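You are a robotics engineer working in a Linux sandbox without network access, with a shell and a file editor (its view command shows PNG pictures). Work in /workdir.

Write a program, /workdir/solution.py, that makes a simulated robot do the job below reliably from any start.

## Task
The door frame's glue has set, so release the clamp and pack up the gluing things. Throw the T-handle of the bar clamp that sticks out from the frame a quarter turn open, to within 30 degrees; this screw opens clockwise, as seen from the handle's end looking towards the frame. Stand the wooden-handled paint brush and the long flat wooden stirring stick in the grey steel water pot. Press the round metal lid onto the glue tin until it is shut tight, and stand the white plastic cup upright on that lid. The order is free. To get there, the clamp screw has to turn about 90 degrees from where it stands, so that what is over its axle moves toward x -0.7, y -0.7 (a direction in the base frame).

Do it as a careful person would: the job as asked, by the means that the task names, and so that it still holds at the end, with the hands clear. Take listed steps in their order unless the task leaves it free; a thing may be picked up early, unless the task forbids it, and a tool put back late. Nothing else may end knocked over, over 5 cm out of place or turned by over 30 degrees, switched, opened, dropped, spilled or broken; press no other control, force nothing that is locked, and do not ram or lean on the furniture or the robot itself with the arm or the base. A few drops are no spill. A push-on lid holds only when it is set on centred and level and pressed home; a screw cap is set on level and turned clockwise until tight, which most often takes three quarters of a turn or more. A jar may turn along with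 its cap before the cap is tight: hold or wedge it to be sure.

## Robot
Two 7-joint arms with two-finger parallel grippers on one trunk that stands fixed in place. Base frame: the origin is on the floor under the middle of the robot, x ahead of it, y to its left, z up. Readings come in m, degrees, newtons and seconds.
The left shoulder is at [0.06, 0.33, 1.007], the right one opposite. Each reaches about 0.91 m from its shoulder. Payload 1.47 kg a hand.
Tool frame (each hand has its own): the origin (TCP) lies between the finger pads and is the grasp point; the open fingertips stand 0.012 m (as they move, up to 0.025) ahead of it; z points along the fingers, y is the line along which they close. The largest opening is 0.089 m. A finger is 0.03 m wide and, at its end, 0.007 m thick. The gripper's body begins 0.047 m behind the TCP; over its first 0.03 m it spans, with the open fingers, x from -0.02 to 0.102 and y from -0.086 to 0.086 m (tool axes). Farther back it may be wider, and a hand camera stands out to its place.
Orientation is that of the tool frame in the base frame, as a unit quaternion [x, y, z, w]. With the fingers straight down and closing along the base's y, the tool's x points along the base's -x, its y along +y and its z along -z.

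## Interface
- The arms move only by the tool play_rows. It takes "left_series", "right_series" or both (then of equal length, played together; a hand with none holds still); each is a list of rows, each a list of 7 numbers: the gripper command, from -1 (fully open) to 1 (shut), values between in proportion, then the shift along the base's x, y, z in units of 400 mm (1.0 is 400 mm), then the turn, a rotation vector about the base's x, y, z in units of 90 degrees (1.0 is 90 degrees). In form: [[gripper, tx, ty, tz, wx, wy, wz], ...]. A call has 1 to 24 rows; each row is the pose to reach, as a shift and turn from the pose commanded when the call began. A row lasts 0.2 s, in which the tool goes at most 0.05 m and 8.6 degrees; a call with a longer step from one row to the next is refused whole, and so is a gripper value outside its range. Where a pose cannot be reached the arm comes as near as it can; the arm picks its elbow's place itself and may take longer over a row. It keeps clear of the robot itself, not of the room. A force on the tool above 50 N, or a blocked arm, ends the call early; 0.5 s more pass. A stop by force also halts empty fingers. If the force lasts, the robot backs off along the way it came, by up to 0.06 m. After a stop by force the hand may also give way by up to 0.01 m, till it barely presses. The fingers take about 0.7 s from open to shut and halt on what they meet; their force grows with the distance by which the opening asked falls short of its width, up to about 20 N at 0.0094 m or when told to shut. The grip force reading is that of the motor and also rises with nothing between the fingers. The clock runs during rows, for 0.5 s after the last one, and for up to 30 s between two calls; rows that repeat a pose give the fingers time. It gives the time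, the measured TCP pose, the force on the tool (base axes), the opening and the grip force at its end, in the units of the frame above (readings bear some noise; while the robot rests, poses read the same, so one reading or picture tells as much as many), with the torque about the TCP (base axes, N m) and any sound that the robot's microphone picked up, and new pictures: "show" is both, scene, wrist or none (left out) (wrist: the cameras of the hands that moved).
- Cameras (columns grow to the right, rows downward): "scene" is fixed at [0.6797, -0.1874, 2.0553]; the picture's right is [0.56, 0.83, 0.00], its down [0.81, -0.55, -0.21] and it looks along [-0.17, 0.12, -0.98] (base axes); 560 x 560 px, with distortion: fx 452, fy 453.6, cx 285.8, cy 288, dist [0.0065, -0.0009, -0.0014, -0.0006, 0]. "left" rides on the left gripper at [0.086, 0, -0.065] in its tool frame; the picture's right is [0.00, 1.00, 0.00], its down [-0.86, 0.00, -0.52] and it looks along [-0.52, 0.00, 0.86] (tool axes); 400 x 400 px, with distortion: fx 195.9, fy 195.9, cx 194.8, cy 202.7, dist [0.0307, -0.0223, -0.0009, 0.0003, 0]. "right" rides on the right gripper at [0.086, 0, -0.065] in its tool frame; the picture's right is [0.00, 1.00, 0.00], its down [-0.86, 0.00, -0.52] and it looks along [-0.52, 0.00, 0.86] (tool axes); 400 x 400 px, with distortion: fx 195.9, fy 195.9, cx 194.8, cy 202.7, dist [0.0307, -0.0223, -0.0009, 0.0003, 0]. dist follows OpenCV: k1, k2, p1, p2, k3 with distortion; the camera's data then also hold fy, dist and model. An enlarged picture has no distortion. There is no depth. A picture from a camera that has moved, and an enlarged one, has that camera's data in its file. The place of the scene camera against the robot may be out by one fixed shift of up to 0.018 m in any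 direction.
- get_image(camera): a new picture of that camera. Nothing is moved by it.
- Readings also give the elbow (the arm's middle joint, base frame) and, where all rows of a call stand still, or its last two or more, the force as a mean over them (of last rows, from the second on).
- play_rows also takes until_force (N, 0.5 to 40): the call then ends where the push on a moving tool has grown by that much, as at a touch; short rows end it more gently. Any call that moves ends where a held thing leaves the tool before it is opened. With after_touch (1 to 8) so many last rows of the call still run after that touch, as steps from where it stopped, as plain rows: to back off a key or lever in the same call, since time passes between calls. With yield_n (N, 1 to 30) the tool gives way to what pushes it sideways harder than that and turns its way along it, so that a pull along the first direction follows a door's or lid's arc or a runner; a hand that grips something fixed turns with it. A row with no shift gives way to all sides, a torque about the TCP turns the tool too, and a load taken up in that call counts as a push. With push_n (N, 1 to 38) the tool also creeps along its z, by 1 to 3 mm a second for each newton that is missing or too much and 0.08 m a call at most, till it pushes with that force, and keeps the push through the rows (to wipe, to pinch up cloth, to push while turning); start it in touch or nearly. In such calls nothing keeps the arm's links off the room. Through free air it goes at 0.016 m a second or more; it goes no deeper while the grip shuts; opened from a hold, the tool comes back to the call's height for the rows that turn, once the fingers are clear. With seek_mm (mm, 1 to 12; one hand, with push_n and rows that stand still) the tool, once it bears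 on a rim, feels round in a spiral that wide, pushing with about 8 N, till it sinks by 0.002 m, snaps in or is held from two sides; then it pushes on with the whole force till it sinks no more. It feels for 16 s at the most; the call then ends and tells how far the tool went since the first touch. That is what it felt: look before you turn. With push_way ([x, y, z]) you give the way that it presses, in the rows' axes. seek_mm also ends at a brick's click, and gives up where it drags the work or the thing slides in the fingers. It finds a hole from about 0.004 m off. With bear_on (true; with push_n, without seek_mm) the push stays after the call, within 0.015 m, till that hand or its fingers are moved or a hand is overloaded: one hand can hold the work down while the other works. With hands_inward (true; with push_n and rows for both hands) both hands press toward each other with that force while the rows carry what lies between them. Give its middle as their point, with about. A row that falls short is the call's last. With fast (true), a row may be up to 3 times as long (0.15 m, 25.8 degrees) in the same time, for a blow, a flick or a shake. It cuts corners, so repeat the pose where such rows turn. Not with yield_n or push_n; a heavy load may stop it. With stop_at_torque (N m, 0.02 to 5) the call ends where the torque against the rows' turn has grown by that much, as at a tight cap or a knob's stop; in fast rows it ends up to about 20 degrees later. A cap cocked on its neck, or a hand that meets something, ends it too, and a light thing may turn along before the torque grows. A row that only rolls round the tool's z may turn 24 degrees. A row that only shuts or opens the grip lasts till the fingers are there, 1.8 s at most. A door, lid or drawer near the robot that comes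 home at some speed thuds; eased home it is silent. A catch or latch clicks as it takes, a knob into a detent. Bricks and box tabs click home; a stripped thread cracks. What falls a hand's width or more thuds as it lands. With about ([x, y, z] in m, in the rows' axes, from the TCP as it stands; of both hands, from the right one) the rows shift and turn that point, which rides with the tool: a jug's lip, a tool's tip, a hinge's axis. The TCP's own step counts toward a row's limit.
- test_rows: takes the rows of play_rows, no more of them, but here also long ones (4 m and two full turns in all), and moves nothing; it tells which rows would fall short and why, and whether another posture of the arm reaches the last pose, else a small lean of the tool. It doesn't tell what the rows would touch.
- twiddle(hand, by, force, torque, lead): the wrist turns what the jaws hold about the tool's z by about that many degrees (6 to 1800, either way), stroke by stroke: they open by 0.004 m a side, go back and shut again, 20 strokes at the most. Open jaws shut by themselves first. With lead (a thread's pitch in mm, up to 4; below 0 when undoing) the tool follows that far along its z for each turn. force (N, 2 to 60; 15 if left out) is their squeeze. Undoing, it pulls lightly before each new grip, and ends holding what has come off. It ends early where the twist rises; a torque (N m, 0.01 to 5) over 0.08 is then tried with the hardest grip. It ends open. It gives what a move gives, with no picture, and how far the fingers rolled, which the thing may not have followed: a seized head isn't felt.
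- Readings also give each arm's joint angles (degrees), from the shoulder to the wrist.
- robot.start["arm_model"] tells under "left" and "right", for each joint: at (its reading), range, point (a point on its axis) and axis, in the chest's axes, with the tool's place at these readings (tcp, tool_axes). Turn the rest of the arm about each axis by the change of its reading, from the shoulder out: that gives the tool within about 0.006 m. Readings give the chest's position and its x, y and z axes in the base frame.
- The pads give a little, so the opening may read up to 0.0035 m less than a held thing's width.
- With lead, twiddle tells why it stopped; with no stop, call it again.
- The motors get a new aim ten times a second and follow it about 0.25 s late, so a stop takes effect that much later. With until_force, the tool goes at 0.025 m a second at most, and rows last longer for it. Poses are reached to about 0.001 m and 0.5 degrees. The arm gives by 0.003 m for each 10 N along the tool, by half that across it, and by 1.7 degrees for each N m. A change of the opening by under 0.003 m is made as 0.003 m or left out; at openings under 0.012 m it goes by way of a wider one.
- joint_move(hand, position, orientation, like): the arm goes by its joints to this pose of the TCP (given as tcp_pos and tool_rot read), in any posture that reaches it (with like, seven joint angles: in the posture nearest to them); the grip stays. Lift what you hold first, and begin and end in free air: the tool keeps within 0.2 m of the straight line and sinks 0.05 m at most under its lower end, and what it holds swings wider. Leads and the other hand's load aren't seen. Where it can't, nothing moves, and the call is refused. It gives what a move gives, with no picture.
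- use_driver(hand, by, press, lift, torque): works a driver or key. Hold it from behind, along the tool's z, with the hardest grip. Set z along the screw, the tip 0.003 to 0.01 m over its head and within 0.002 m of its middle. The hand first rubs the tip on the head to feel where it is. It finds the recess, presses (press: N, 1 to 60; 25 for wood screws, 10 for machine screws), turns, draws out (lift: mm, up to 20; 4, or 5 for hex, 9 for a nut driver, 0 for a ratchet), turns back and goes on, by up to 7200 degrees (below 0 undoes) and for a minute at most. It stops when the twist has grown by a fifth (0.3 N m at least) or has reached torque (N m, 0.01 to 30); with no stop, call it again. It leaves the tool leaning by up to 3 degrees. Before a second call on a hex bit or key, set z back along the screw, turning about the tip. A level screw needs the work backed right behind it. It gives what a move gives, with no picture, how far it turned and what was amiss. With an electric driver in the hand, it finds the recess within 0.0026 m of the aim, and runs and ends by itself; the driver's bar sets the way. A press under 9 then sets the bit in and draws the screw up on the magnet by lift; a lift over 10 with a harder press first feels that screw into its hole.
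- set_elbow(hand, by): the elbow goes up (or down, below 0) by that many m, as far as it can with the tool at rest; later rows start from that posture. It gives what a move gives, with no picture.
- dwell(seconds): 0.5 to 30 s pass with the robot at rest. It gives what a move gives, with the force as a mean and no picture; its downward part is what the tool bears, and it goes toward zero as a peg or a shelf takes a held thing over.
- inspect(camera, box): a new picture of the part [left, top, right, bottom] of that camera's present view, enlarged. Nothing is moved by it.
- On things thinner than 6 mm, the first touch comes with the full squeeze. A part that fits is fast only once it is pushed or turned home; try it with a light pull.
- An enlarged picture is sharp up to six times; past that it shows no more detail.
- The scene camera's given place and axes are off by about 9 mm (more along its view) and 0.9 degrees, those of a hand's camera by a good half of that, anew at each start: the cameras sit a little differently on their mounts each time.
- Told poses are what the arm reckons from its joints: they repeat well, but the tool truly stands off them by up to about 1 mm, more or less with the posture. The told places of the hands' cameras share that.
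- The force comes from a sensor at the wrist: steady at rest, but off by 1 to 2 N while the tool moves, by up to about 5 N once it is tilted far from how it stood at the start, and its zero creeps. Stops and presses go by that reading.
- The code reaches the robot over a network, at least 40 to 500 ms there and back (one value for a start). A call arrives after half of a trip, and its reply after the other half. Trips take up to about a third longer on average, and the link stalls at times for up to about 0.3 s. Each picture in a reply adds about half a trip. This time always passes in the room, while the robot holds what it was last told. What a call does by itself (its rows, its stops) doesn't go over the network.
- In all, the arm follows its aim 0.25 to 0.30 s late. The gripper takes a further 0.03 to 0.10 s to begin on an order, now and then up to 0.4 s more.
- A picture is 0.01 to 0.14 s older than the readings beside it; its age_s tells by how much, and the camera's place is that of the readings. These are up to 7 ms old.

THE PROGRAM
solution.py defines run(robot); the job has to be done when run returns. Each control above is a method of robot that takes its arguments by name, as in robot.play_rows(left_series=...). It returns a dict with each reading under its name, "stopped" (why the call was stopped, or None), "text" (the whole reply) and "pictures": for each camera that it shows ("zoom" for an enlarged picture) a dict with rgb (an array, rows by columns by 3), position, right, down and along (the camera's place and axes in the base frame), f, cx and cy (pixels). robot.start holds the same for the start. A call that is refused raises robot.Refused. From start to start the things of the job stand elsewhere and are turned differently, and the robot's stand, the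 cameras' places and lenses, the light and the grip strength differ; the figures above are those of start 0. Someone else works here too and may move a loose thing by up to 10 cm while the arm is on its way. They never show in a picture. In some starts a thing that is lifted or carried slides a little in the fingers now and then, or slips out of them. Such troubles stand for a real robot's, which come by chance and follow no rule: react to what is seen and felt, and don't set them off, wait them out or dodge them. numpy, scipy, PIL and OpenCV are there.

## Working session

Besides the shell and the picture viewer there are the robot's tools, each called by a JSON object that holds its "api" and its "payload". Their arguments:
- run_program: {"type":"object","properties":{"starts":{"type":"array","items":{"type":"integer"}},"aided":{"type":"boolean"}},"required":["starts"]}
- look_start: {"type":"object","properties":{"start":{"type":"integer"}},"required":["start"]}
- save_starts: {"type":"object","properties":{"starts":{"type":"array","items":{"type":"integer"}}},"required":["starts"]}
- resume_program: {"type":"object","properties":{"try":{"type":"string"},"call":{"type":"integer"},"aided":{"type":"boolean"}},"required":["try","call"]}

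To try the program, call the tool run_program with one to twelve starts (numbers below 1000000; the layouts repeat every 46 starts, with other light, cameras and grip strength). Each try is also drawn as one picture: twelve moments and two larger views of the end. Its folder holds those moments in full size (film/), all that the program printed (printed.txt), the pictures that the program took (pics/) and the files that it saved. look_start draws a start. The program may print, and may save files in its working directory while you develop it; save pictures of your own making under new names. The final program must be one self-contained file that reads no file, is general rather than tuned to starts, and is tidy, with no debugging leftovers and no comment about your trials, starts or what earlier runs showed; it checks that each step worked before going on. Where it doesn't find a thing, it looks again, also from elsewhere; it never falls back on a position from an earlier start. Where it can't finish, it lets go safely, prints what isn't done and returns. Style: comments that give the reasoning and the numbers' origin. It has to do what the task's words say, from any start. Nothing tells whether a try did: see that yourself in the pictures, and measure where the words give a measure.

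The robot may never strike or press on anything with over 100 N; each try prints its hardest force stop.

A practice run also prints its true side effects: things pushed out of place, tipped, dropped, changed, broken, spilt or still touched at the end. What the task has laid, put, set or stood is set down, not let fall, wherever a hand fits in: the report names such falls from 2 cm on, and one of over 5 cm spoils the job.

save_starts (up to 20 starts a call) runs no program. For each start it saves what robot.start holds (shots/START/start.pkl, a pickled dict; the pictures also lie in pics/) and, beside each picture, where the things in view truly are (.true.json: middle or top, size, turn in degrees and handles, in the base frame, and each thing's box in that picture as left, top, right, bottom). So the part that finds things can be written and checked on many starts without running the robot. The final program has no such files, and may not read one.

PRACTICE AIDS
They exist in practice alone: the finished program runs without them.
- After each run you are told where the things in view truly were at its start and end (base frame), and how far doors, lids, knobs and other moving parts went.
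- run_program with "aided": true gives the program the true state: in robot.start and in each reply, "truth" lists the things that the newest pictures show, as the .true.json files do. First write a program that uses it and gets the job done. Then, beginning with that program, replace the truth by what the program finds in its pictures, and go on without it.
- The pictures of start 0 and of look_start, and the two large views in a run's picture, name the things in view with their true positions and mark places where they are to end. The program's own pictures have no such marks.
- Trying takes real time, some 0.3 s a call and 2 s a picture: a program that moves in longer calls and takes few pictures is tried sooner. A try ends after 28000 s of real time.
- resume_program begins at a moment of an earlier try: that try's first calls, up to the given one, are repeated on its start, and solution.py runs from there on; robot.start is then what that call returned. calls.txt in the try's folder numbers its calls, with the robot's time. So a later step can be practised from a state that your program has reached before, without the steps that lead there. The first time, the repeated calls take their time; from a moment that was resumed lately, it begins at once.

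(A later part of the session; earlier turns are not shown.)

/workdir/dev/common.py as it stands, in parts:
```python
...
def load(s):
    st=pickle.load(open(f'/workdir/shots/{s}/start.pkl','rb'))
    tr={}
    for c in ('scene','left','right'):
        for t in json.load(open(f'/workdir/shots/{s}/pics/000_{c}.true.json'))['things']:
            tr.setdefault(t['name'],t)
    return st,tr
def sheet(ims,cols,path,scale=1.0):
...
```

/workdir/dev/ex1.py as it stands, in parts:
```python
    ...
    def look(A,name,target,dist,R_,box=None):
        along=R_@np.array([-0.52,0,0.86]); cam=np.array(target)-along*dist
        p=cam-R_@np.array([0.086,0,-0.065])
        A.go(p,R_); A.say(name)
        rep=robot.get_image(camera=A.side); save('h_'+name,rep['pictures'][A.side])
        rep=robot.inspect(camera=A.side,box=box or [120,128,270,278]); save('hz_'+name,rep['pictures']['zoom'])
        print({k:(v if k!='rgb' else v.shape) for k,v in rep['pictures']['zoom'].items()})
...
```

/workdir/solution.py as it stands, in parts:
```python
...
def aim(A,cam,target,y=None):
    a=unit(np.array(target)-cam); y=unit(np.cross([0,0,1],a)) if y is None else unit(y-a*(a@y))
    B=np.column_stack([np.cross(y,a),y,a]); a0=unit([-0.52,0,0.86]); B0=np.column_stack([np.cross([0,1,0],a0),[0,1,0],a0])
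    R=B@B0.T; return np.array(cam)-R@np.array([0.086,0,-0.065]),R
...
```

View /workdir/viz/scenes0.png

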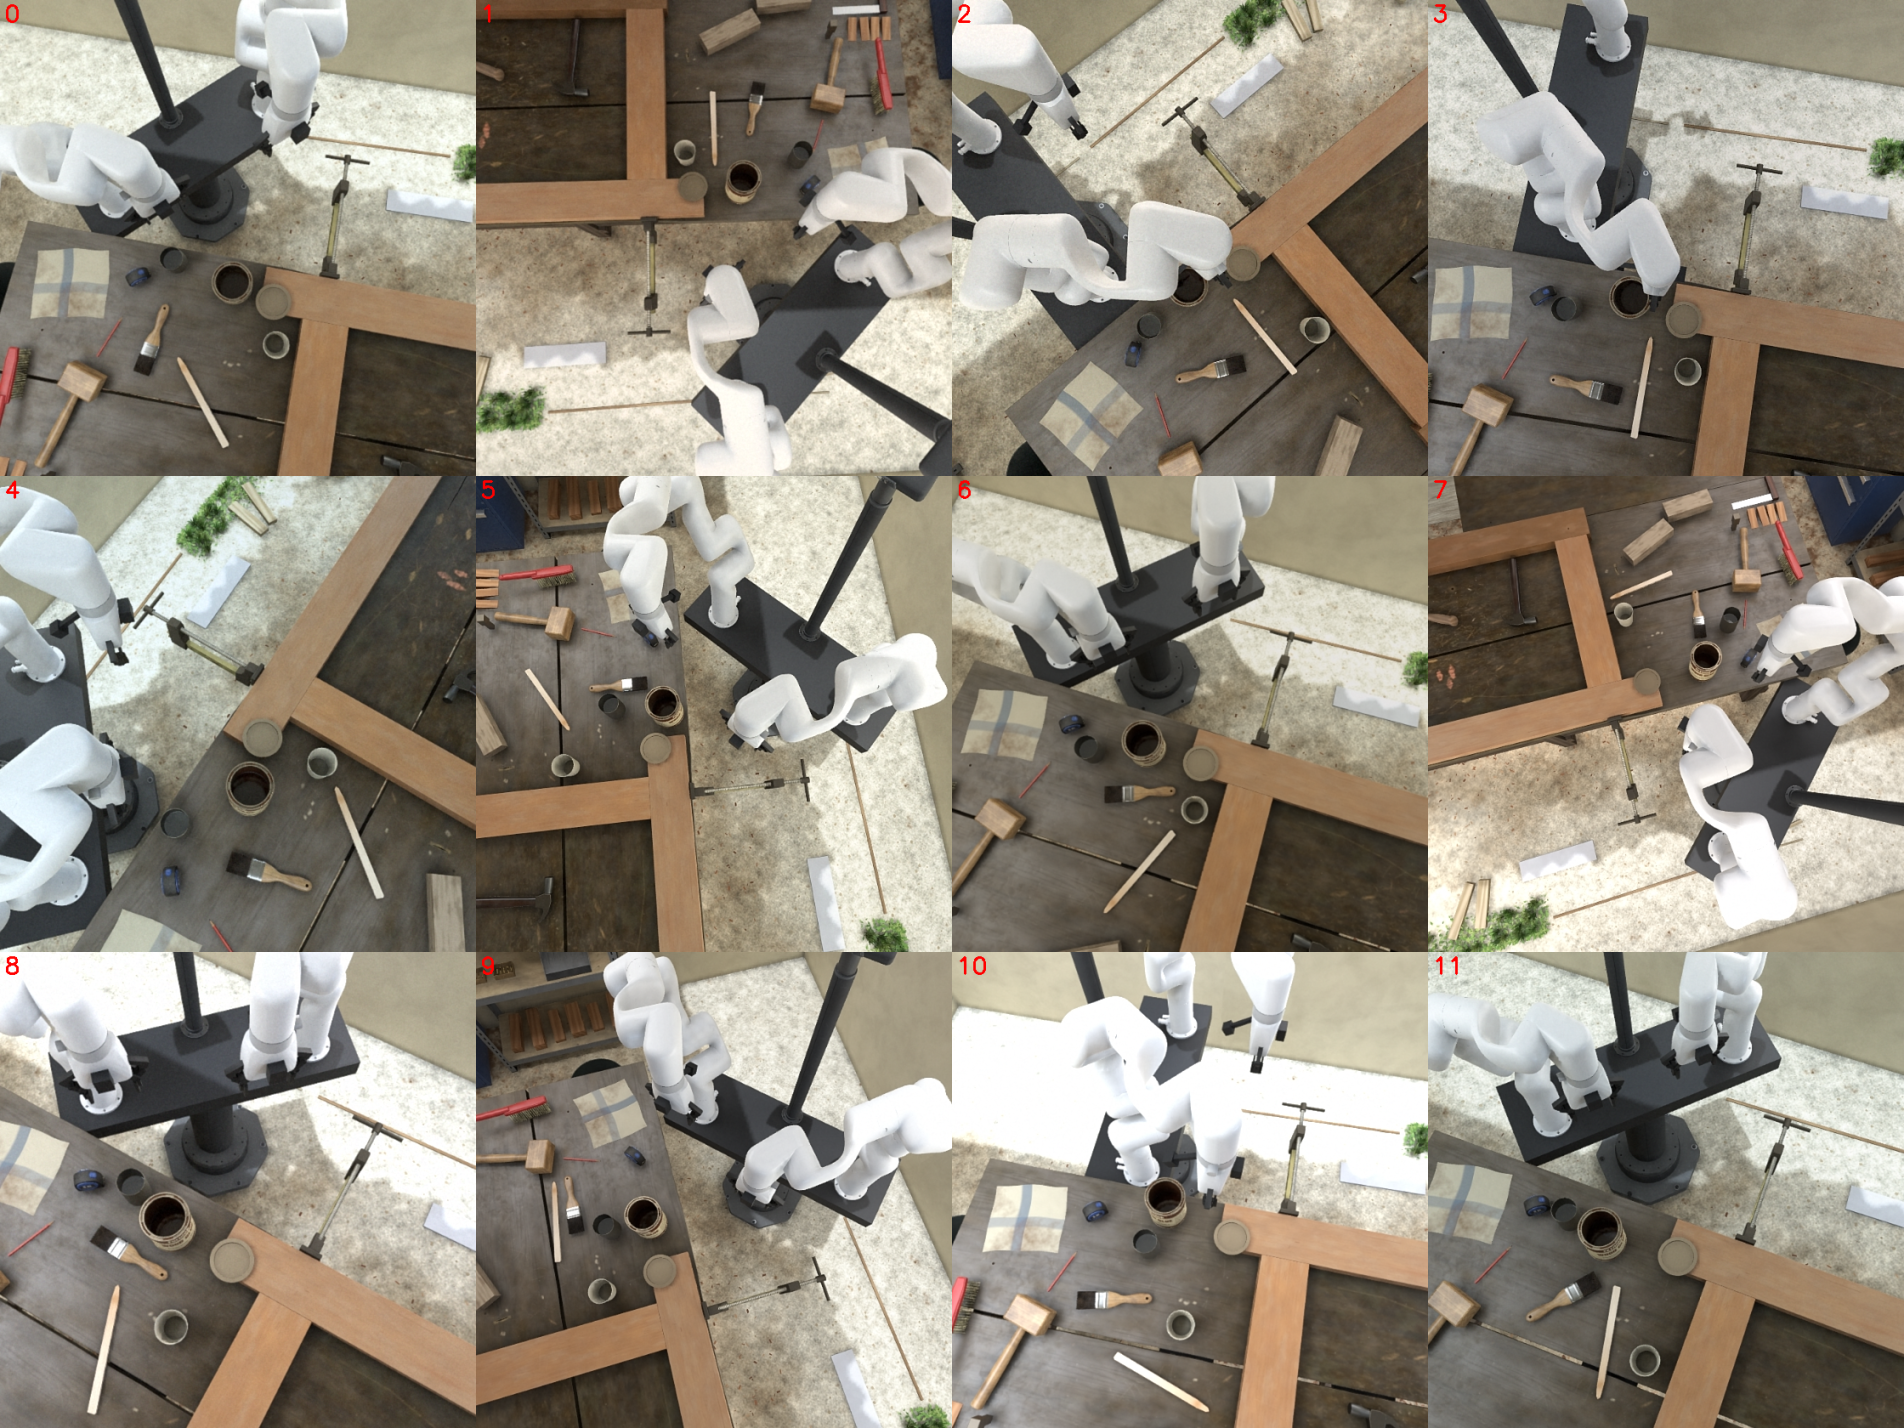

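```bash
mkdir -p /workdir/src && cd /workdir && cat > src/a_head.py <<'EOF'
"""Release the bar clamp and pack up the gluing things.

The job is done in this order: clamp, lid, cup, brush, stick.  Brush and stick come last because
they stand tall in the pot and would be in the way of the other work.

Each step looks for its things, plans with a model of the arms and the room, looks again from
close by just before it touches anything, and checks the outcome.  A step that goes wrong is
begun again from a fresh look.  Lengths are in metres, angles in degrees, forces in newtons.
"""
from dataclasses import dataclass, field, replace
from itertools import product

import cv2
import numpy as np
from scipy.optimize import least_squares
from scipy.spatial.transform import Rotation

# Sizes of the workplace and its things, measured in rectified pictures and by touch.
BENCH = 0.800           # height of the bench top
FRAME = 0.843           # height of the door frame's upper face
STILE_WIDTH = 0.139     # the frame's member that lies along the bench's edge
AXLE = 0.824            # height of the clamp screw
BAR_HALF, BAR_RADIUS = 0.077, 0.0065        # the T-handle's cross bar
TIN_TOP, TIN_RADIUS = 0.938, 0.059
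LID_THICK, LID_RADIUS = 0.007, 0.055
LID_SHUT = TIN_TOP + 0.004                  # the lid's upper face when it is pressed home
CUP_HEIGHT, CUP_RADIUS = 0.075, 0.038
POT_TOP, POT_FLOOR, POT_RADIUS = 0.895, 0.805, 0.036

# The gripper.  Its fingers swing on links, so the tips advance as they shut.
FULL_OPEN = 0.089
TIP_BY_OPENING = ([0.0, 0.02, 0.03, 0.045, 0.06, 0.07, 0.08, 0.089],
                  [0.0242, 0.0253, 0.025, 0.0238, 0.0211, 0.0189, 0.0158, 0.0124])
FINGER_HALF = 0.015     # half a finger's width
CAMERA_PLACE = np.array([0.086, 0.0, -0.065])       # in the tool frame
CAMERA_LEAN = 31.2      # the hand camera looks this far off the tool's z, toward the fingers

UP = np.array([0.0, 0.0, 1.0])


class Trouble(Exception):
    """Something did not go as planned; the step has to begin again from a new look."""


# ---------------------------------------------------------------------------------- geometry

def unit(vector):
    return vector / np.linalg.norm(vector, axis=-1, keepdims=True)


def flat(azimuth):
    """The level unit vector that points at this azimuth."""
    return np.array([np.cos(np.radians(azimuth)), np.sin(np.radians(azimuth)), 0.0])


def bearing(vector):
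    return float(np.degrees(np.arctan2(vector[1], vector[0])))


def wrap(angle):
    return (angle + 180.0) % 360.0 - 180.0


def at_height(place, height):
    return np.array([place[0], place[1], height])


def apart(first, second):
    """Distance of two places as seen from above."""
    return float(np.hypot(first[0] - second[0], first[1] - second[1]))


def turn(rotation_vector):
    return Rotation.from_rotvec(rotation_vector, degrees=True).as_matrix()


def pose(place, axes):
    """A 4 x 4 transform; stacks of places and axes give a stack of them."""
    result = np.zeros(np.shape(place)[:-1] + (4, 4))
    result[..., :3, :3], result[..., :3, 3], result[..., 3, 3] = axes, place, 1.0
    return result


def apply(transform, points):
    """Carry points (n x 3) by a transform, or by each of a stack of transforms."""
    return points @ np.swapaxes(transform[..., :3, :3], -1, -2) + transform[..., None, :3, 3]


def shifted(transform, shift):
    return pose(transform[:3, 3] + shift, transform[:3, :3])


def backed(transform, distance):
    """The tool's pose drawn back along its fingers."""
    return shifted(transform, -distance * transform[:3, 2])


def hand_pose(place, azimuth, tilt, roll=0.0):
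    """Fingers tilted from straight down toward the azimuth; with no roll the camera leads."""
    ahead, tilt = flat(azimuth), np.radians(tilt)
    x = ahead * np.cos(tilt) + UP * np.sin(tilt)
    z = ahead * np.sin(tilt) - UP * np.cos(tilt)
    return pose(place, np.column_stack([x, np.cross(z, x), z]) @ turn(roll * UP))


def tip_ahead(opening):
    return float(np.interp(opening, *TIP_BY_OPENING))


def between(start, end, step, angle):
    """Evenly spaced poses from start (left out) to end; both may be stacks of poses."""
    shift = end[..., :3, 3] - start[..., :3, 3]
    swing = Rotation.from_matrix(end[..., :3, :3] @ np.swapaxes(start[..., :3, :3], -1, -2))
    swing = swing.as_rotvec(degrees=True)
    count = max(np.linalg.norm(shift, axis=-1).max() / step,
                np.linalg.norm(swing, axis=-1).max() / angle)
    shares = np.linspace(0.0, 1.0, int(count) + 2)[1:]
    return [pose(start[..., :3, 3] + share * shift, turn(share * swing) @ start[..., :3, :3])
            for share in shares]
EOF
cat > src/b_plan.py <<'EOF'


# ------------------------------------------------------------------------- models for planning

@dataclass
class Solid:
    """An upright prism from the floor to its top; in plan, a rectangle grown by a radius."""
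    centre: np.ndarray
    top: float
    radius: float = 0.0
    azimuth: float = 0.0
    halves: tuple = (0.0, 0.0)

    def distance(self, points):
        x, y = points[..., 0] - self.centre[0], points[..., 1] - self.centre[1]
        cos, sin, _ = flat(self.azimuth)
        along = np.maximum(np.abs(x * cos + y * sin) - self.halves[0], 0.0)
        across = np.maximum(np.abs(y * cos - x * sin) - self.halves[1], 0.0)
        side = np.maximum(np.hypot(along, across) - self.radius, 0.0)
        return np.hypot(side, np.maximum(points[..., 2] - self.top, 0.0))


NO_LOAD = np.zeros((0, 4))
# Balls (x, y, z, radius in the tool frame) that cover the gripper's body, camera and flange.
HAND_BALLS = np.array([
    [0, 0, -0.067, 0.022], [0, 0.03, -0.067, 0.022], [0, -0.03, -0.067, 0.022],
    [0, 0.02, -0.115, 0.038], [0, -0.02, -0.115, 0.038], [-0.03, 0, -0.1, 0.032],
    [0.085, 0, -0.076, 0.028], [0.055, 0, -0.1, 0.028],
    [0, 0, -0.165, 0.042], [0, 0, -0.21, 0.042], [0, 0, -0.25, 0.048]])


def finger_balls(opening):
    """Balls that cover both fingers, from the tips back to the knuckles."""
    tip, pad = tip_ahead(opening), opening / 2
    one = np.array([[0.009, pad + 0.004, tip - 0.006, 0.007], [-0.009, pad + 0.004, tip - 0.006, 0.007],
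                    [0, pad + 0.006, tip - 0.025, 0.015], [0, pad + 0.018, tip - 0.048, 0.017],
                    [0, 0.041 + 0.32 * opening, -0.047, 0.018]])
    return np.vstack([one, one * [1, -1, 1, 1]])


class Chain:
    """One arm's kinematics, from the model that the robot tells.  Works on stacks of postures."""
    LEVER = 0.25        # a turn of the tool weighs as much as its shift at about the hand's length

    def __init__(self, start, side):
        model = start["arm_model"][side]
        chest = pose(np.array(start["chest position"]), np.array(start["chest axes"]).T)
        self.told_at = np.array(model["at"])
        self.low, self.high = np.array(model["range"]).T
        self.points = apply(chest, np.array(model["point"]))
        self.axes = unit(np.array(model["axis"]) @ chest[:3, :3].T)
        self.tool = chest @ pose(np.array(model["tcp"]), np.array(model["tool_axes"]).T)
        self.shoulder = self.points[0]

    def forward(self, posture):
        """The tool's pose, and each joint's place and axis."""
        change = np.radians(posture - self.told_at)[..., None, None]
        axes, shift = np.eye(3) + 0 * change[..., 0, :, :], 0 * posture[..., :3]
        joint_places, joint_axes = [], []
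        for joint, (point, axis) in enumerate(zip(self.points, self.axes)):
            joint_places.append(axes @ point + shift)
            joint_axes.append(axes @ axis)
            cross, angle = np.cross(np.eye(3), axis), change[..., joint, :, :]
            axes = axes @ (np.eye(3) + np.sin(angle) * cross + (1 - np.cos(angle)) * (cross @ cross))
            shift = joint_places[-1] - axes @ point
        return pose(shift, axes) @ self.tool, np.stack(joint_places, -2), np.stack(joint_axes, -2)

    def solve(self, posture, goal, rounds, pull):
        """Damped least squares toward the goal poses; gives the postures and what they miss by.

        Like the robot's own controller it takes the least joint motion, with a pull that
        untwists the upper arm (third joint) and so keeps the elbow up.
        """
        for count in range(rounds + 1):
            tool, places, axes = self.forward(posture)
            swing = Rotation.from_matrix(goal[:, :3, :3] @ np.swapaxes(tool[:, :3, :3], 1, 2))
            miss = np.hstack([goal[:, :3, 3] - tool[:, :3, 3], self.LEVER * swing.as_rotvec()])
            if count == rounds:
                return posture, np.linalg.norm(miss, axis=1)
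            rates = np.concatenate([np.cross(axes, tool[:, None, :3, 3] - places), self.LEVER * axes], 2)
            wish = np.zeros_like(posture)
            wish[:, 2] = -pull * np.radians(posture[:, 2]) * (count < rounds - 2)
            miss -= np.einsum("nj,njk->nk", wish, rates)
            normal = np.swapaxes(rates, 1, 2) @ rates + 1e-4 * np.eye(6)
            step = np.degrees(wish + (rates @ np.linalg.solve(normal, miss[..., None]))[..., 0])
            posture = posture + step / np.maximum(np.abs(step).max(1, keepdims=True) / 25.0, 1.0)

    def postures_for(self, goals):
        """Elbow-up postures that reach the poses, with the index of the pose that each is for."""
        wrists = np.array([[0, 70], [0, -50], [90, 70], [-90, 70], [175, 70]])      # joints 5 and 6
        index = np.repeat(np.arange(len(goals)), len(wrists))
        goals = goals[index]
        outward = goals[:, :3, 3] - self.LEVER * goals[:, :3, 2] - self.shoulder
        seeds = np.tile([0.0, 10.0, 0.0, 70.0, 0.0, 0.0, 0.0], (len(goals), 1))
        seeds[:, 0] = np.degrees(np.arctan2(outward[:, 1], outward[:, 0])) * self.axes[0, 2]
        seeds[:, 4:6] = np.tile(wrists, (len(goals) // len(wrists), 1))
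        postures, miss = self.solve(seeds, goals, 24, 0.3)
        postures = wrap(postures)
        good = np.flatnonzero((miss < 0.001) & (self.leeway(postures) > 5.0))
        # Several seeds end in the same posture: keep one of each.
        kinds = np.column_stack([index[good], np.round(postures[good] / 20.0)])
        good = good[np.unique(kinds, axis=0, return_index=True)[1]]
        return postures[good], index[good]

    def leeway(self, posture):
        """Degrees to the nearest joint limit.  The elbow is straight at 164, which counts as one."""
        margin = np.minimum(posture - self.low, self.high - posture).min(-1)
        return np.minimum(margin, 160.0 - posture[..., 3])

    def clearance(self, posture, solids, opening, load=NO_LOAD, touched=()):
        """The narrowest gap between the moving arm and the room, or its own trunk and upper arm.

        Fingers and load may meet the solids that are named as touched.
        """
        tool, places, axes = self.forward(posture)
        elbow, wrist = places[..., 3:4, :], places[..., 5:6, :]
        forearm = unit(axes[..., 4:5, :] * np.sum(axes[..., 4:5, :] * (elbow - wrist), -1, keepdims=True))
        links = np.concatenate([elbow, wrist + forearm * np.array([[0.08], [0.16], [0.24], [0.31]]),
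                                wrist + axes[..., 5:6, :] * np.array([[0.04], [-0.04]])], -2)
        balls = np.vstack([HAND_BALLS, finger_balls(opening), load])
        centres = np.concatenate([links, apply(tool, balls[:, :3])], -2)
        radii = np.concatenate([[0.07, 0.06, 0.06, 0.06, 0.06, 0.05, 0.05], balls[:, 3]])
        hand, fingers = links.shape[-2], links.shape[-2] + len(HAND_BALLS)
        gap = np.full(posture.shape[:-1], 1.0)
        for name, solid in solids.items():
            end = fingers if name in touched else None
            gap = np.minimum(gap, (solid.distance(centres[..., :end, :]) - radii[:end]).min(-1))
        trunk = Solid(self.shoulder, self.shoulder[2], 0.01)
        gap = np.minimum(gap, (trunk.distance(centres[..., 1:, :]) - radii[1:]).min(-1) - 0.075)
        for share in (0.35, 0.7, 1.0):
            middle = self.shoulder + share * (elbow - self.shoulder)
            own = np.linalg.norm(centres[..., hand:, :] - middle, axis=-1) - radii[hand:]
            gap = np.minimum(gap, own.min(-1) - 0.08)
        return gap


@dataclass
class Way:
    """One way to do a piece of work: tool poses that are joined by straight moves."""
    poses: list
    cost: float = 0.0
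    load: np.ndarray = field(default_factory=lambda: NO_LOAD)     # balls in the tool frame
    note: object = None             # whatever the step needs to know about this way
    arm: object = None              # filled in by the planner, like the posture at the first pose
    posture: np.ndarray = None


def rate_ways(arm, ways, solids, opening, touched=(), posture=None):
    """The ways that this arm can go, cheapest first; each pays for tight gaps and joint limits.

    All ways have the same number of poses and the same load.  With a posture given they all begin
    from it, else from any posture that reaches their first pose.
    """
    chain, paths = arm.chain, np.array([way.poses for way in ways])
    if posture is None:
        starts, index = chain.postures_for(paths[:, 0])
    else:
        starts, index = np.tile(posture, (len(ways), 1)), np.arange(len(ways))
    now, gap, leeway = starts, np.ones(len(starts)), np.full(len(starts), 90.0)
    haste = np.zeros(len(starts))
    path = [paths[:, 0]]
    for leg in range(1, paths.shape[1]):
        path += between(paths[:, leg - 1], paths[:, leg], 0.03, 12.0)
    for goals in path:
        if not len(index):
            return []
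        new, miss = chain.solve(now, goals[index], 3, 0.02)
        haste = np.maximum(haste, np.abs(new - now).max(1))
        leeway = np.minimum(leeway, chain.leeway(new))
        gap = np.minimum(gap, chain.clearance(new, solids, opening, ways[0].load, touched))
        # A joint that has to swing over 30 degrees in one short step is at a singular posture.
        good = (miss < 0.002) & (leeway > 5.0) & (gap > 0.003) & (haste < 30.0)
        starts, index, now = starts[good], index[good], new[good]
        gap, leeway, haste = gap[good], leeway[good], haste[good]
    costs = (4.0 * np.maximum(1 - gap / 0.04, 0) ** 2 + 3.0 * np.maximum(1 - leeway / 35.0, 0) ** 2
             + np.maximum(haste / 15.0 - 1, 0) + np.abs(starts - arm.posture).sum(1) / 600.0)
    rated = [replace(ways[i], cost=ways[i].cost + cost, arm=arm, posture=start)
             for i, cost, start in zip(index, costs, starts)]
    return sorted(rated, key=lambda way: way.cost)


def joint_route(arm, goal, solids):
    """Postures that lead to the goal on straight joint moves, well clear of the room.

    The direct move is tried first, then detours with the shoulder, elbow and wrist bent otherwise.
    """
    chain, start, chance = arm.chain, arm.posture, np.random.default_rng(0)
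    ends = chain.clearance(np.array([start, goal]), solids, arm.opening, arm.load)
    shares = np.linspace(0.0, 1.0, 13)[1:, None]
    for spread, count in ((0.0, 1), (0.5, 60), (1.0, 120), (1.6, 200)):
        bend = spread * (chance.normal(size=(count, 2, 7)) * [15, 15, 0, 20, 15, 25, 15] + [0, -20, 0, 0, 0, 0, 0])
        along = np.sort(chance.uniform(-0.3, 1.3, size=(count, 2, 1)).clip(0, 1), axis=1)
        vias = (start + along * (goal - start) + bend).clip(chain.low + 8, chain.high - 25)
        routes = np.concatenate([np.tile(start, (count, 1, 1)), vias, np.tile(goal, (count, 1, 1))], 1)
        if not spread:
            routes = np.array([[start, (2 * start + goal) / 3, (start + 2 * goal) / 3, goal]])
        samples = (routes[:, :-1, None] + shares * np.diff(routes, axis=1)[:, :, None]).reshape(count, -1, 7)
        # 4 cm are asked for; near its ends a route need only be as clear as the ends themselves.
        off = [np.abs(samples - end).max(-1) for end in (start, goal)]
        asked = np.minimum(0.04, np.minimum(*(gap - 0.003 + 0.001 * far for gap, far in zip(ends, off))))
        clear = (chain.clearance(samples, solids, arm.opening, arm.load) >= asked).all(1)
        if clear.any():
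            lengths = np.linalg.norm(np.diff(routes[clear], axis=1), axis=2).sum(1)
            return list(routes[clear][lengths.argmin(), 1:]) if spread else [goal]
    return None
EOF
cat > src/c_arm.py <<'EOF'


# ------------------------------------------------------------------------------ moving an arm

class Arm:
    """One arm: its newest readings, and moves that raise Trouble unless they go as told."""

    def __init__(self, robot, side):
        self.robot, self.side, self.chain = robot, side, Chain(robot.start, side)
        self.read(robot.start)
        self.aim, self.opening = self.pose, FULL_OPEN      # what was last commanded
        self.load = NO_LOAD
        self.parked = False

    def read(self, reply):
        def reading(name):
            return np.array(reply[f"{self.side}_{name}"])
        self.pose = pose(reading("tcp_pos"), Rotation.from_quat(reading("tool_rot")).as_matrix())
        self.posture, self.force = reading("joint angles"), reading("ft_force")
        self.width, self.text = float(reading("gripper_width")), reply["text"]

    @property
    def place(self):
        return self.pose[:3, 3]

    def rows(self, poses):
        """Poses as the robot's rows: shifts in units of 0.4 m and turns in units of 90 degrees."""
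        poses = np.array(poses)
        shifts = (poses[:, :3, 3] - self.aim[:3, 3]) / 0.4
        turns = Rotation.from_matrix(poses[:, :3, :3] @ self.aim[:3, :3].T).as_rotvec(degrees=True) / 90
        grip = np.full(len(poses), 1.0 - 2.0 * self.opening / FULL_OPEN)
        return {f"{self.side}_series": np.column_stack([grip, shifts, turns]).tolist()}

    def play(self, poses, **options):
        """Play the poses, 24 to a call.  Tells whether a touch that was asked for ended them."""
        self.parked = False
        for first in range(0, len(poses), 24):
            chunk = poses[first:first + 24]
            reply = self.robot.play_rows(**self.rows(chunk), **options)
            self.read(reply)
            self.aim = chunk[-1]
            short = "out of reach" in self.text
            if reply["stopped"] or short:
                self.aim = self.pose        # the robot goes on from where it got
                if "as much as was asked" in (reply["stopped"] or ""):
                    return True
                raise Trouble(f"{self.side} arm: {reply['stopped'] or 'a pose was out of reach'}")
        return False

    def path(self, goals, step):
        poses = [self.aim]
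        for goal in goals:
            poses += between(poses[-1], goal, step, 7.5)
        return poses[1:]

    def move(self, *goals, step=0.04):
        """Straight moves through free air.  There the reading is the truer place to start from."""
        self.aim = self.pose
        self.play(self.path(goals, step) + [goals[-1]])

    def push(self, *goals, step=0.005):
        """Slow moves in contact, where the arm gives and its aim lies beyond the reading."""
        self.play(self.path(goals, step) + [goals[-1]] * 2)

    def feel(self, goal, force, step=0.004):
        """Creep toward the goal; tells whether the tool met something on the way."""
        self.aim = self.pose
        return self.play(self.path([goal], step), until_force=force)

    def grip(self, opening):
        """Set the fingers; the second row gives them time to settle."""
        self.opening = opening
        self.play([self.aim] * 2)

    def swing(self, posture, goal):
        """A joint move to the posture.  It is cut into pieces, so that it follows the planned line."""
        start = self.posture
        pieces = int(np.abs(posture - start)[:6].max() / 65.0) + 1
        for piece in range(1, pieces + 1):
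            like = start + (posture - start) * piece / pieces
            target = goal if piece == pieces and goal is not None else self.chain.forward(like)[0]
            try:
                reply = self.robot.joint_move(
                    hand=self.side, position=target[:3, 3].tolist(), like=like.tolist(),
                    orientation=Rotation.from_matrix(target[:3, :3]).as_quat().tolist())
            except self.robot.Refused as refusal:
                raise Trouble(f"{self.side} arm: {refusal}") from None
            self.read(reply)
            self.aim, self.parked = self.pose, False
            if reply["stopped"]:
                raise Trouble(f"{self.side} arm: {reply['stopped']}")

    def travel(self, posture, solids, goal=None):
        """Go to the posture (and exactly to the tool pose, if one is given) around the solids."""
        route = joint_route(self, posture, solids)
        if route is None:
            raise Trouble(f"no clear route for the {self.side} arm")
        for via in route[:-1]:
            self.swing(via, None)
        self.swing(posture, goal)
EOF
cat > dev/build.py <<'EOF'
import sys,glob
# usage: build.py [extra dev files...]  -> solution.py
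parts=sorted(glob.glob('/workdir/src/*.py'))
only=[a[1:] for a in sys.argv[1:] if a.startswith('+')]
if only: parts=[p for p in parts if p.split('/')[-1][0] in only[0]]
parts+=[a for a in sys.argv[1:] if not a.startswith('+')]
open('/workdir/solution.py','w').write(''.join(open(p).read() for p in parts))
EOF
cat > dev/t_kin.py <<'EOF'
import sys,time; sys.path.insert(0,'/workdir/dev'); from common import *
exec(''.join(open(f'/workdir/src/{n}.py').read() for n in ('a_head','b_plan','c_arm')))
np.set_printoptions(suppress=True,precision=3,linewidth=160)
st,tr=load(0)
class R: start=st
for side in ('left','right'):
    A=Arm(R,side); c=A.chain
    print(c.forward(A.posture)[0]-A.pose)
    for q4 in (150,160,164,168,172):
        q=np.array([0,0,0,q4,0,0,0.]); T,P,X=c.forward(q); print(q4,np.linalg.norm(P[5]-P[0]))
    for q in ([0,0,0,90,0,90,0],[0,-30,0,60,0,90,0],[30,-30,0,60,0,90,30],[0,-45,0,45,0,90,0]):
        T,P,X=c.forward(np.array(q,float)); print(q,T[:3,3],T[:3,0],T[:3,2],P[3],P[5])
    goals=np.array([hand_pose(np.array([0.55,-0.1,0.95]),a,t) for a in range(0,360,30) for t in (0,45,90)])
    t=time.time(); q,i=c.postures_for(goals); print(time.time()-t,len(q),len(set(i)))
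    print(np.column_stack([i,q]).round()[:12])
EOF
python3 dev/t_kin.py
```

```text
[[-0.     0.     0.002 -0.   ]
 [ 0.    -0.    -0.001 -0.   ]
 [-0.002 -0.001 -0.     0.001]
 [ 0.     0.     0.     0.   ]]
150 0.292980822070331
160 0.24247684792043578
164 0.22189915781543765
168 0.2011866364899612
172 0.18041118165696293
[0, 0, 0, 90, 0, 90, 0] [0.531 0.33  1.131] [ 1. -0.  0.] [ 0.  0. -1.] [0.112 0.33  1.3  ] [0.455 0.33  1.378]
[0, -30, 0, 60, 0, 90, 0] [0.315 0.33  1.565] [ 0.5   -0.     0.866] [ 0.866 -0.    -0.5  ] [-0.041  0.33   1.287] [0.063 0.33  1.623]
[30, -30, 0, 60, 0, 90, 30] [0.281 0.203 1.565] [0.625 0.216 0.75 ] [ 0.75  -0.433 -0.5  ] [-0.028  0.381  1.287] [0.063 0.329 1.623]
[0, -45, 0, 45, 0, 90, 0] [0.059 0.33  1.67 ] [-0.  0.  1.] [ 1. -0.  0.] [-0.11   0.33   1.251] [-0.188  0.33   1.594]
0.03987383842468262 37 25
[[   0.   41.   39.   -0.   65.    0.   76.   41.]
 [   1.   48.   21.   -0.  105.  -60.   37.   92.]
 [   1.   57.   47.    1.   61.  132.  -55. -100.]
 [   2.   57.   29.    1.  113. -117.   71.  147.]
 [   2.   62.   56.    0.   90.   67.  -75.  -31.]
 [   3.   41.   39.   -0.   65.    0.   76.   71.]
 [   4.   55.   34.   -0.   83.  -49.   68.  106.]
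 [   5.   60.   48.    6.   83.  -91.   96.  131.]
 [   5.   64.   48.    0.   83.  -88.   93.  131.]
 [   6.   41.   39.   -0.   65.    0.   76.  101.]
 [   7.   57.   68.   -1.   22.  -40.  108.  109.]
 [   7.   52.   70.   28.   21.  -67.  113.  112.]]
[[ 0.     0.001  0.     0.   ]
 [ 0.001 -0.     0.     0.   ]
 [-0.     0.     0.    -0.   ]
 [ 0.     0.     0.     0.   ]]
150 0.2929385451695446
160 0.24243412160241515
164 0.22185604368041667
168 0.2011429478781634
172 0.18036666303169244
[0, 0, 0, 90, 0, 90, 0] [ 0.531 -0.33   1.131] [ 1. -0. -0.] [-0. -0. -1.] [ 0.112 -0.33   1.3  ] [ 0.455 -0.33   1.378]
[0, -30, 0, 60, 0, 90, 0] [ 0.315 -0.33   1.565] [ 0.5   -0.     0.866] [ 0.866 -0.    -0.5  ] [-0.041 -0.33   1.287] [ 0.063 -0.33   1.623]
[30, -30, 0, 60, 0, 90, 30] [ 0.281 -0.202  1.565] [ 0.625 -0.217  0.75 ] [ 0.75   0.433 -0.5  ] [-0.028 -0.38   1.287] [ 0.063 -0.328  1.623]
[0, -45, 0, 45, 0, 90, 0] [ 0.059 -0.33   1.67 ] [0. 0. 1.] [ 1. -0. -0.] [-0.11  -0.33   1.252] [-0.188 -0.33   1.594]
0.03756856918334961 52 29
[[   0. -110. -101.   50.   95.  100.  130.  -18.]
 [   0.   25.   14.   -0.  102.    0.   64.   25.]
 [   1.  -59.  -16.   83.  137.  -47.    6.   74.]
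 [   1.   25.   -1.    1.  133.  -74.   19.   92.]
 [   1.   44.   14.    1.  116.  113.  -33.  -82.]
 [   2.   40.    8.   -0.  145. -136.   69.  161.]
 [   2.   44.   38.    0.  135.   44.  -85.   -5.]
 [   3.   25.   14.    0.  102.   -0.   64.   -5.]
 [   4.   20.    6.   -7.  121. -125.  -15.  114.]
 [   4.   37.    1.   -3.  135.   75.   -3.  -72.]
 [   5.   24.   36.   -3.  143.   -9.  -89.    2.]
 [   6.   25.   14.    0.  102.   -0.   64.  -35.]]
```

```bash
cd /workdir; cat > dev/t_kin.py <<'EOF'
import sys,time; sys.path.insert(0,'/workdir/dev'); from common import *
exec(''.join(open(f'/workdir/src/{n}.py').read() for n in ('a_head','b_plan','c_arm')))
np.set_printoptions(suppress=True,precision=3,linewidth=160)
st,tr=load(0)
class R: start=st
A=Arm(R,'right'); c=A.chain
for q4 in (0,10,20,23,26,30,35,40,45,50,60):
    q=np.array([0,0,0,q4,0,0,0.]); T,P,X=c.forward(q); print(q4,np.linalg.norm(P[5]-P[0]).round(4))
for q in ([0,-10,0,125,0,65,0],[0,-20,0,130,0,70,0],[0,-35,0,135,0,80,0],[0,-30,0,125,0,85,0]):
    T,P,X=c.forward(np.array(q,float)); print(q,T[:3,3],T[:3,2],P[3],P[5], c.clearance(np.array(q,float),{},0.089))
for s in range(0,12):
    st,tr=load(s); print(s,st['left_joint angles'],st['right_joint angles'],st['right_tcp_pos'],np.round(st['pictures']['scene']['position'],2))
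EOF
python3 dev/t_kin.py; grep -h -i "reach" runs/*/printed.txt | cut -c1-250 | head; grep -h " q " runs/010_start0/printed.txt | cut -c1-260 | tail -12
```

```text
0 0.636
10 0.6447
20 0.6486
23 0.6488
26 0.6486
30 0.6476
35 0.6452
40 0.6417
45 0.6369
50 0.6309
60 0.6153
[0, -10, 0, 125, 0, 65, 0] [ 0.48  -0.33   0.984] [-0. -0. -1.] [ 0.061 -0.33   1.305] [ 0.404 -0.33   1.23 ] 0.209834978925315
[0, -20, 0, 130, 0, 70, 0] [ 0.433 -0.33   1.009] [-0. -0. -1.] [ 0.009 -0.33   1.301] [ 0.357 -0.33   1.256] 0.19819137826702116
[0, -35, 0, 135, 0, 80, 0] [ 0.361 -0.33   1.047] [-0. -0. -1.] [-0.065 -0.33   1.277] [ 0.286 -0.33   1.294] 0.18505730046968533
[0, -30, 0, 125, 0, 85, 0] [ 0.383 -0.33   1.088] [-0. -0. -1.] [-0.041 -0.33   1.287] [ 0.307 -0.33   1.335] 0.2132515217773161
0 [51.7, -14.6, -14.2, 91.1, -3.6, 103.0, -143.0] [69.6, -33.8, -26.8, 107.5, -14.9, 102.9, -136.4] [0.3376, -0.1986, 1.1796] [ 0.68 -0.19  2.06]
1 [42.3, -12.4, -3.7, 106.7, -0.8, 85.8, -141.2] [70.0, -37.6, -26.8, 111.0, -16.4, 103.0, -135.5] [0.3297, -0.212, 1.1708] [0.39 0.09 2.06]
2 [44.1, -4.8, 9.8, 94.3, 0.9, 90.5, -126.1] [-66.4, -24.9, 24.5, 98.1, 10.4, 104.6, 138.8] [0.3489, -0.4936, 1.2058] [ 0.3  -0.52  2.02]
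3 [-29.5, -15.5, 12.8, 113.0, 3.4, 82.1, 162.5] [-73.5, -31.1, 32.8, 110.7, 16.3, 95.9, 137.1] [0.3699, -0.4753, 1.143] [ 0.39 -0.54  2.1 ]
4 [49.9, -14.5, -11.9, 98.4, -3.1, 95.8, -141.9] [63.9, -34.4, -24.0, 112.8, -13.4, 99.1, -138.4] [0.3363, -0.1992, 1.157] [ 0.55 -0.4   2.02]
5 [15.7, 4.5, 15.9, 84.8, -1.2, 90.8, -148.5] [79.3, -43.7, -45.0, 109.6, -30.0, 102.6, -143.6] [0.4055, -0.3064, 1.1371] [0.67 0.14 2.11]
6 [46.7, -11.7, -9.2, 90.4, -1.9, 101.1, -142.7] [62.4, -33.5, -24.1, 119.2, -13.0, 91.9, -138.4] [0.345, -0.1851, 1.118] [ 0.84 -0.18  2.03]
7 [33.2, -5.2, 5.1, 82.4, 0.5, 102.8, -141.5] [67.0, -38.4, -24.5, 108.2, -15.6, 107.0, -137.3] [0.3183, -0.2279, 1.1908] [0.42 0.19 2.07]
8 [35.6, -9.7, 2.3, 95.3, 0.4, 94.4, -142.1] [67.1, -42.4, -25.1, 115.8, -17.1, 103.1, -136.0] [0.3157, -0.2319, 1.1586] [ 0.86 -0.11  2.02]
9 [35.1, -8.4, 5.3, 106.5, 0.8, 81.8, -139.8] [65.3, -45.7, -23.5, 116.4, -17.3, 106.2, -136.6] [0.2998, -0.2514, 1.1652] [0.69 0.12 2.06]
10 [46.3, 8.5, 5.2, 83.6, -0.7, 87.9, -128.6] [-61.0, -26.7, 19.3, 104.4, 8.7, 100.9, 137.9] [0.3363, -0.503, 1.1842] [ 0.37 -0.82  2.  ]
11 [43.5, -14.1, 3.5, 95.7, 0.8, 98.3, -132.9] [67.2, -38.3, -24.9, 109.9, -15.7, 105.2, -137.0] [0.3218, -0.223, 1.1814] [ 0.96 -0.3   2.3 ]
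   TEXT ["right hand out of reach, approached as far as the arm can: row 12 (row 12: the arm would meet the robot's body; short by 0.016 m and 8.0 degrees)"]
   TEXT ["right hand out of reach, approached as far as the arm can: row 1 (row 1: the arm would meet the robot's body; short by 0.001 m and 7.0 degrees)"]
   TEXT ["right hand out of reach, approached as far as the arm can: row 1 (row 1: the arm would meet the robot's body; short by 0.017 m and 7.0 degrees)"]
   TEXT ["right hand out of reach, approached as far as the arm can: row 1 (row 1: the arm would meet the robot's body; short by 0.038 m and 0.0 degrees)"]
   TEXT ["right hand out of reach, approached as far as the arm can: row 2 (row 2: the arm would meet the robot's body; short by 0.006 m and 0.0 degrees)"]
   TEXT ['right hand out of reach, approached as far as the arm can: row 12 (row 12: the arm is stretched; short by 0.004 m and 5.0 degrees)']
   TEXT ['right hand out of reach, approached as far as the arm can: row 11 (row 11: the arm is stretched; short by 0.014 m and 6.0 degrees)']
jm t 34.2 p [0.5239 0.0284 1.0465] err [-0.2  0.2  0. ] rot 0.22 w 0.0239 gf 0.0 F [ 0.3 -0.5 -0.1] T [-0.01 -0.02  0.05] q [ 72.   23.8 -11.  106.4 -86.4  87.3  40. ]
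pre t 36.1 p [0.5244 0.0283 0.8462] err [ 0.3  0.1 -0.3] rot 0.22 w 0.0239 gf 0.0 F [ 0.2 -0.5  0. ] T [ 0.01 -0.01  0.05] q [ 69.7  48.4  -8.7 100.8 -84.7  85.6  58.8]
in t 39.0 p [0.5649 0.0057 0.8464] err [ 0.3 -0.6 -0.1] rot 0.32 w 0.0239 gf 0.2 F [ 0.2 -0.3  0. ] T [ 0.   -0.01  0.03] q [ 66.1  48.7 -10.9 100.6 -88.1  81.5  59. ]
shut t 41.2 p [0.5647 0.006  0.8468] err [ 0.1 -0.3  0.3] rot 0.22 w 0.0072 gf 19.9 F [0.2 0.2 2. ] T [-0.07 -0.02  0.05] q [ 66.2  48.7 -11.  100.6 -88.1  81.6  58.9]
lift t 43.0 p [0.5646 0.006  0.8663] err [-0.  -0.3 -0.2] rot 0.32 w 0.0072 gf 19.8 F [ 0.1 -0.3 -0.5] T [-0.01 -0.02  0.03] q [ 66.3  45.8 -11.1 101.9 -88.2  81.6  57.5]
lift t 45.4 p [0.5645 0.0058 0.9767] err [-0.1 -0.5  0.2] rot 0.32 w 0.0072 gf 19.2 F [ 0.2 -0.3 -0.2] T [0.   0.01 0.02] q [ 67.1  31.5 -12.  106.3 -89.2  82.1  47.6]
over t 48.1 p [ 0.4832 -0.1074  0.97  ] err [ 0.2 -0.4  0. ] rot 0.23 w 0.0072 gf 20.0 F [ 0.2 -0.3 -0.4] T [ 0.   -0.01  0.03] q [ 69.6  16.9 -11.  129.2 -83.4  90.6  55.6]
look t 56.4 p [0.595  0.0203 1.0021] err [-0.2  0.  -0.4] rot 0.16 w 0.0889 gf 0.1 F [ 0.  -0.2 -0.4] T [ 0.01 -0.02  0.03] q [12.3 27.2  0.2 87.9 56.7 76.9 68.3]
```

```bash
cd /workdir; python3 - <<'EOF'
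import re
s=open('src/b_plan.py').read()
s=s.replace('''        """Degrees to the nearest joint limit.  The elbow is straight at 164, which counts as one."""
        margin = np.minimum(posture - self.low, self.high - posture).min(-1)
        return np.minimum(margin, 160.0 - posture[..., 3])''','''        """Degrees to the nearest joint limit.  The elbow is straight at 23; 33 counts as a limit."""
        margin = np.minimum(posture - self.low, self.high - posture).min(-1)
        return np.minimum(margin, posture[..., 3] - 33.0)''')
open('src/b_plan.py','w').write(s)
EOF
cat > dev/ex10.py <<'EOF'

import pickle,time
np.set_printoptions(suppress=True,precision=3,linewidth=160)
def save(name,pic):
    cv2.imwrite(name+'.png',pic['rgb'][:,:,::-1])
def run(robot):
    L,R=Arm(robot,'left'),Arm(robot,'right')
    solids={'bench':Solid(np.zeros(3),0.95,halves=(2,2)),'mast':Solid(np.array([-0.05,0,0]),2.0,0.05)}
    t=time.time()
    for A,q in ((L,[-20,-35,0,115,0,100,0]),(R,[-110,-35,0,115,0,100,0])):
        q=np.array(q,float)
        print(A.side,joint_route(A,q,solids))
        A.travel(q,solids); print(A.posture,A.place,A.text[:60],time.time()-t)
    save('scene',robot.get_image(camera='scene')['pictures']['scene'])
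    for k,q in enumerate(([-30,-35,0,115,0,0,0],[-100,-45,0,125,0,-10,0],[-160,-45,0,125,0,-10,0])):
        for A in (L,R):
            A.travel(np.array(q,float),solids); print(A.posture,A.place,A.text[:60])
            save(f'{A.side}{k}',robot.get_image(camera=A.side)['pictures'][A.side])
    R.aim=R.pose
    print(robot.test_rows(**R.rows([shifted(R.pose,[0,0,0.05]),shifted(R.pose,[0,-0.1,0.05])])))
    print(robot.test_rows(**R.rows([shifted(R.pose,[0,0,0.05]),shifted(R.pose,[0,-0.9,0.05])])))
EOF
python3 dev/build.py dev/ex10.py
```

```text
(no output)
```

{"api": "run_program", "payload": {"starts": [0]}}

```text
start 0: the program ran to its end; ended at 35 s after 24 calls; force stops 0; side effects: none; picture: runs/015_start0/film.png
truly, at the start (base frame, m): clamp screw middle [0.495, 0.322, 0.824], turned to -0.0 degrees (shut -5400.0, open 1980.0); paint brush middle [0.546, -0.461, 0.808], turned -53.0 degrees; brush water pot middle [0.38, -0.27, 0.847], turned -37.0 degrees; glue tin middle [0.551, -0.158, 0.869], turned 52.0 degrees; stirring stick middle [0.785, -0.437, 0.804], turned 176.0 degrees; glue cup middle [0.773, -0.154, 0.838], turned 52.0 degrees; tin lid middle [0.665, -0.085, 0.847], turned 45.0 degrees; tape measure middle [0.354, -0.396, 0.833], turned 85.0 degrees
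truly, at the end (base frame, m): clamp screw middle [0.495, 0.322, 0.824], turned to -0.0 degrees (shut -5400.0, open 1980.0); paint brush middle [0.546, -0.461, 0.808], turned -53.0 degrees; brush water pot middle [0.38, -0.27, 0.847], turned -37.0 degrees; glue tin middle [0.551, -0.158, 0.869], turned 52.0 degrees; stirring stick middle [0.785, -0.437, 0.804], turned 176.0 degrees; glue cup middle [0.773, -0.154, 0.838], turned 52.0 degrees; tin lid middle [0.665, -0.085, 0.847], turned 45.0 degrees
truly, parts that move: clamp screw turns from -5400 (shut) to 1980 (open) degrees: -0 at the start, -0 to -0 on the way, -0 at the end
left [array([-20., -35.,   0., 115.,   0., 100.,   0.])]
[-19.2 -34.9  -0.6 114.9  -0.2 100.    0.4] [0.319 0.424 1.166] time: 4.6
left_tcp_pos: [0.3186, 0.4242, 1.1661]
left_tool_r 5.9128100872039795
right [array([-110.,  -35.,    0.,  115.,    0.,  100.,    0.])]
[-106.2  -35.1   -2.4  115.    -1.2  100.1    1.7] [-0.035 -0.588  1.166] time: 10.8
left_tcp_pos: [0.3184, 0.424, 1.1661]
left_tool_r 14.557301998138428
[-29.4 -35.   -0.6 114.9  -2.2   0.1   1.8] [0.431 0.545 1.531] time: 14.9
left_tcp_pos: [0.4312, 0.5447, 1.5307]
left_tool_
[-30.3 -35.    0.1 114.8  -0.5   0.3   0.5] [ 0.431 -0.544  1.531] time: 19.0
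left_tcp_pos: [0.431, 0.5447, 1.5306]
left_tool_r
[-99.9 -45.   -1.4 125.   -7.5 -10.2   6.6] [-0.002  0.684  1.543] time: 23.4
left_tcp_pos: [-0.0017, 0.6836, 1.5427]
left_tool
[-99.9 -45.   -1.1 124.8  -5.9  -9.7   5.3] [-0.002 -0.684  1.543] time: 27.9
left_tcp_pos: [-0.0016, 0.6845, 1.5428]
left_tool
[-160.2  -44.9   -0.9  125.    -5.9  -10.3    5.8] [-0.278  0.454  1.543] time: 31.1
left_tcp_pos: [-0.2776, 0.4542, 1.5432]
left_tool
[-159.9  -45.    -1.   125.    -5.3  -10.1    4.6] [-0.278 -0.453  1.543] time: 34.3
left_tcp_pos: [-0.2775, 0.4542, 1.5432]
left_tool
{'stopped': None, 'text': 'every row is in reach', 'every row is in reach': '', 'pictures': {}}
{'stopped': None, 'text': 'right hand would fall short: row 2 (row 2: the arm is stretched; short by 0.46 m and 0.0 degrees; no clear posture reaches the last pose from here)', 'right hand would fall short': 'row 2 (row 2: the arm is stretched; short by 0.46 m and 0.0 degrees; no clear posture reaches the last pose from here)', 'pictures': {}}
```

```bash
cd /workdir; python3 -c "
import sys; sys.path.insert(0,'dev')
from common import *
ims=[cv2.imread('runs/015_start0/%s.png'%n)[:,:,::-1] for n in ('left0','left1','left2','scene','right0','right1','right2')]
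ims[3]=cv2.resize(ims[3],(400,400),interpolation=cv2.INTER_AREA)
sheet(ims,4,'viz/a.png')"; cat runs/015_start0/calls.txt | cut -c1-150 | head -8
```

```text
1 2.2 s joint_move
2 4.6 s joint_move
3 6.7 s joint_move
4 8.7 s joint_move
5 10.8 s joint_move
6 11.0 s get_image
7 13.0 s joint_move
8 14.9 s joint_move
```

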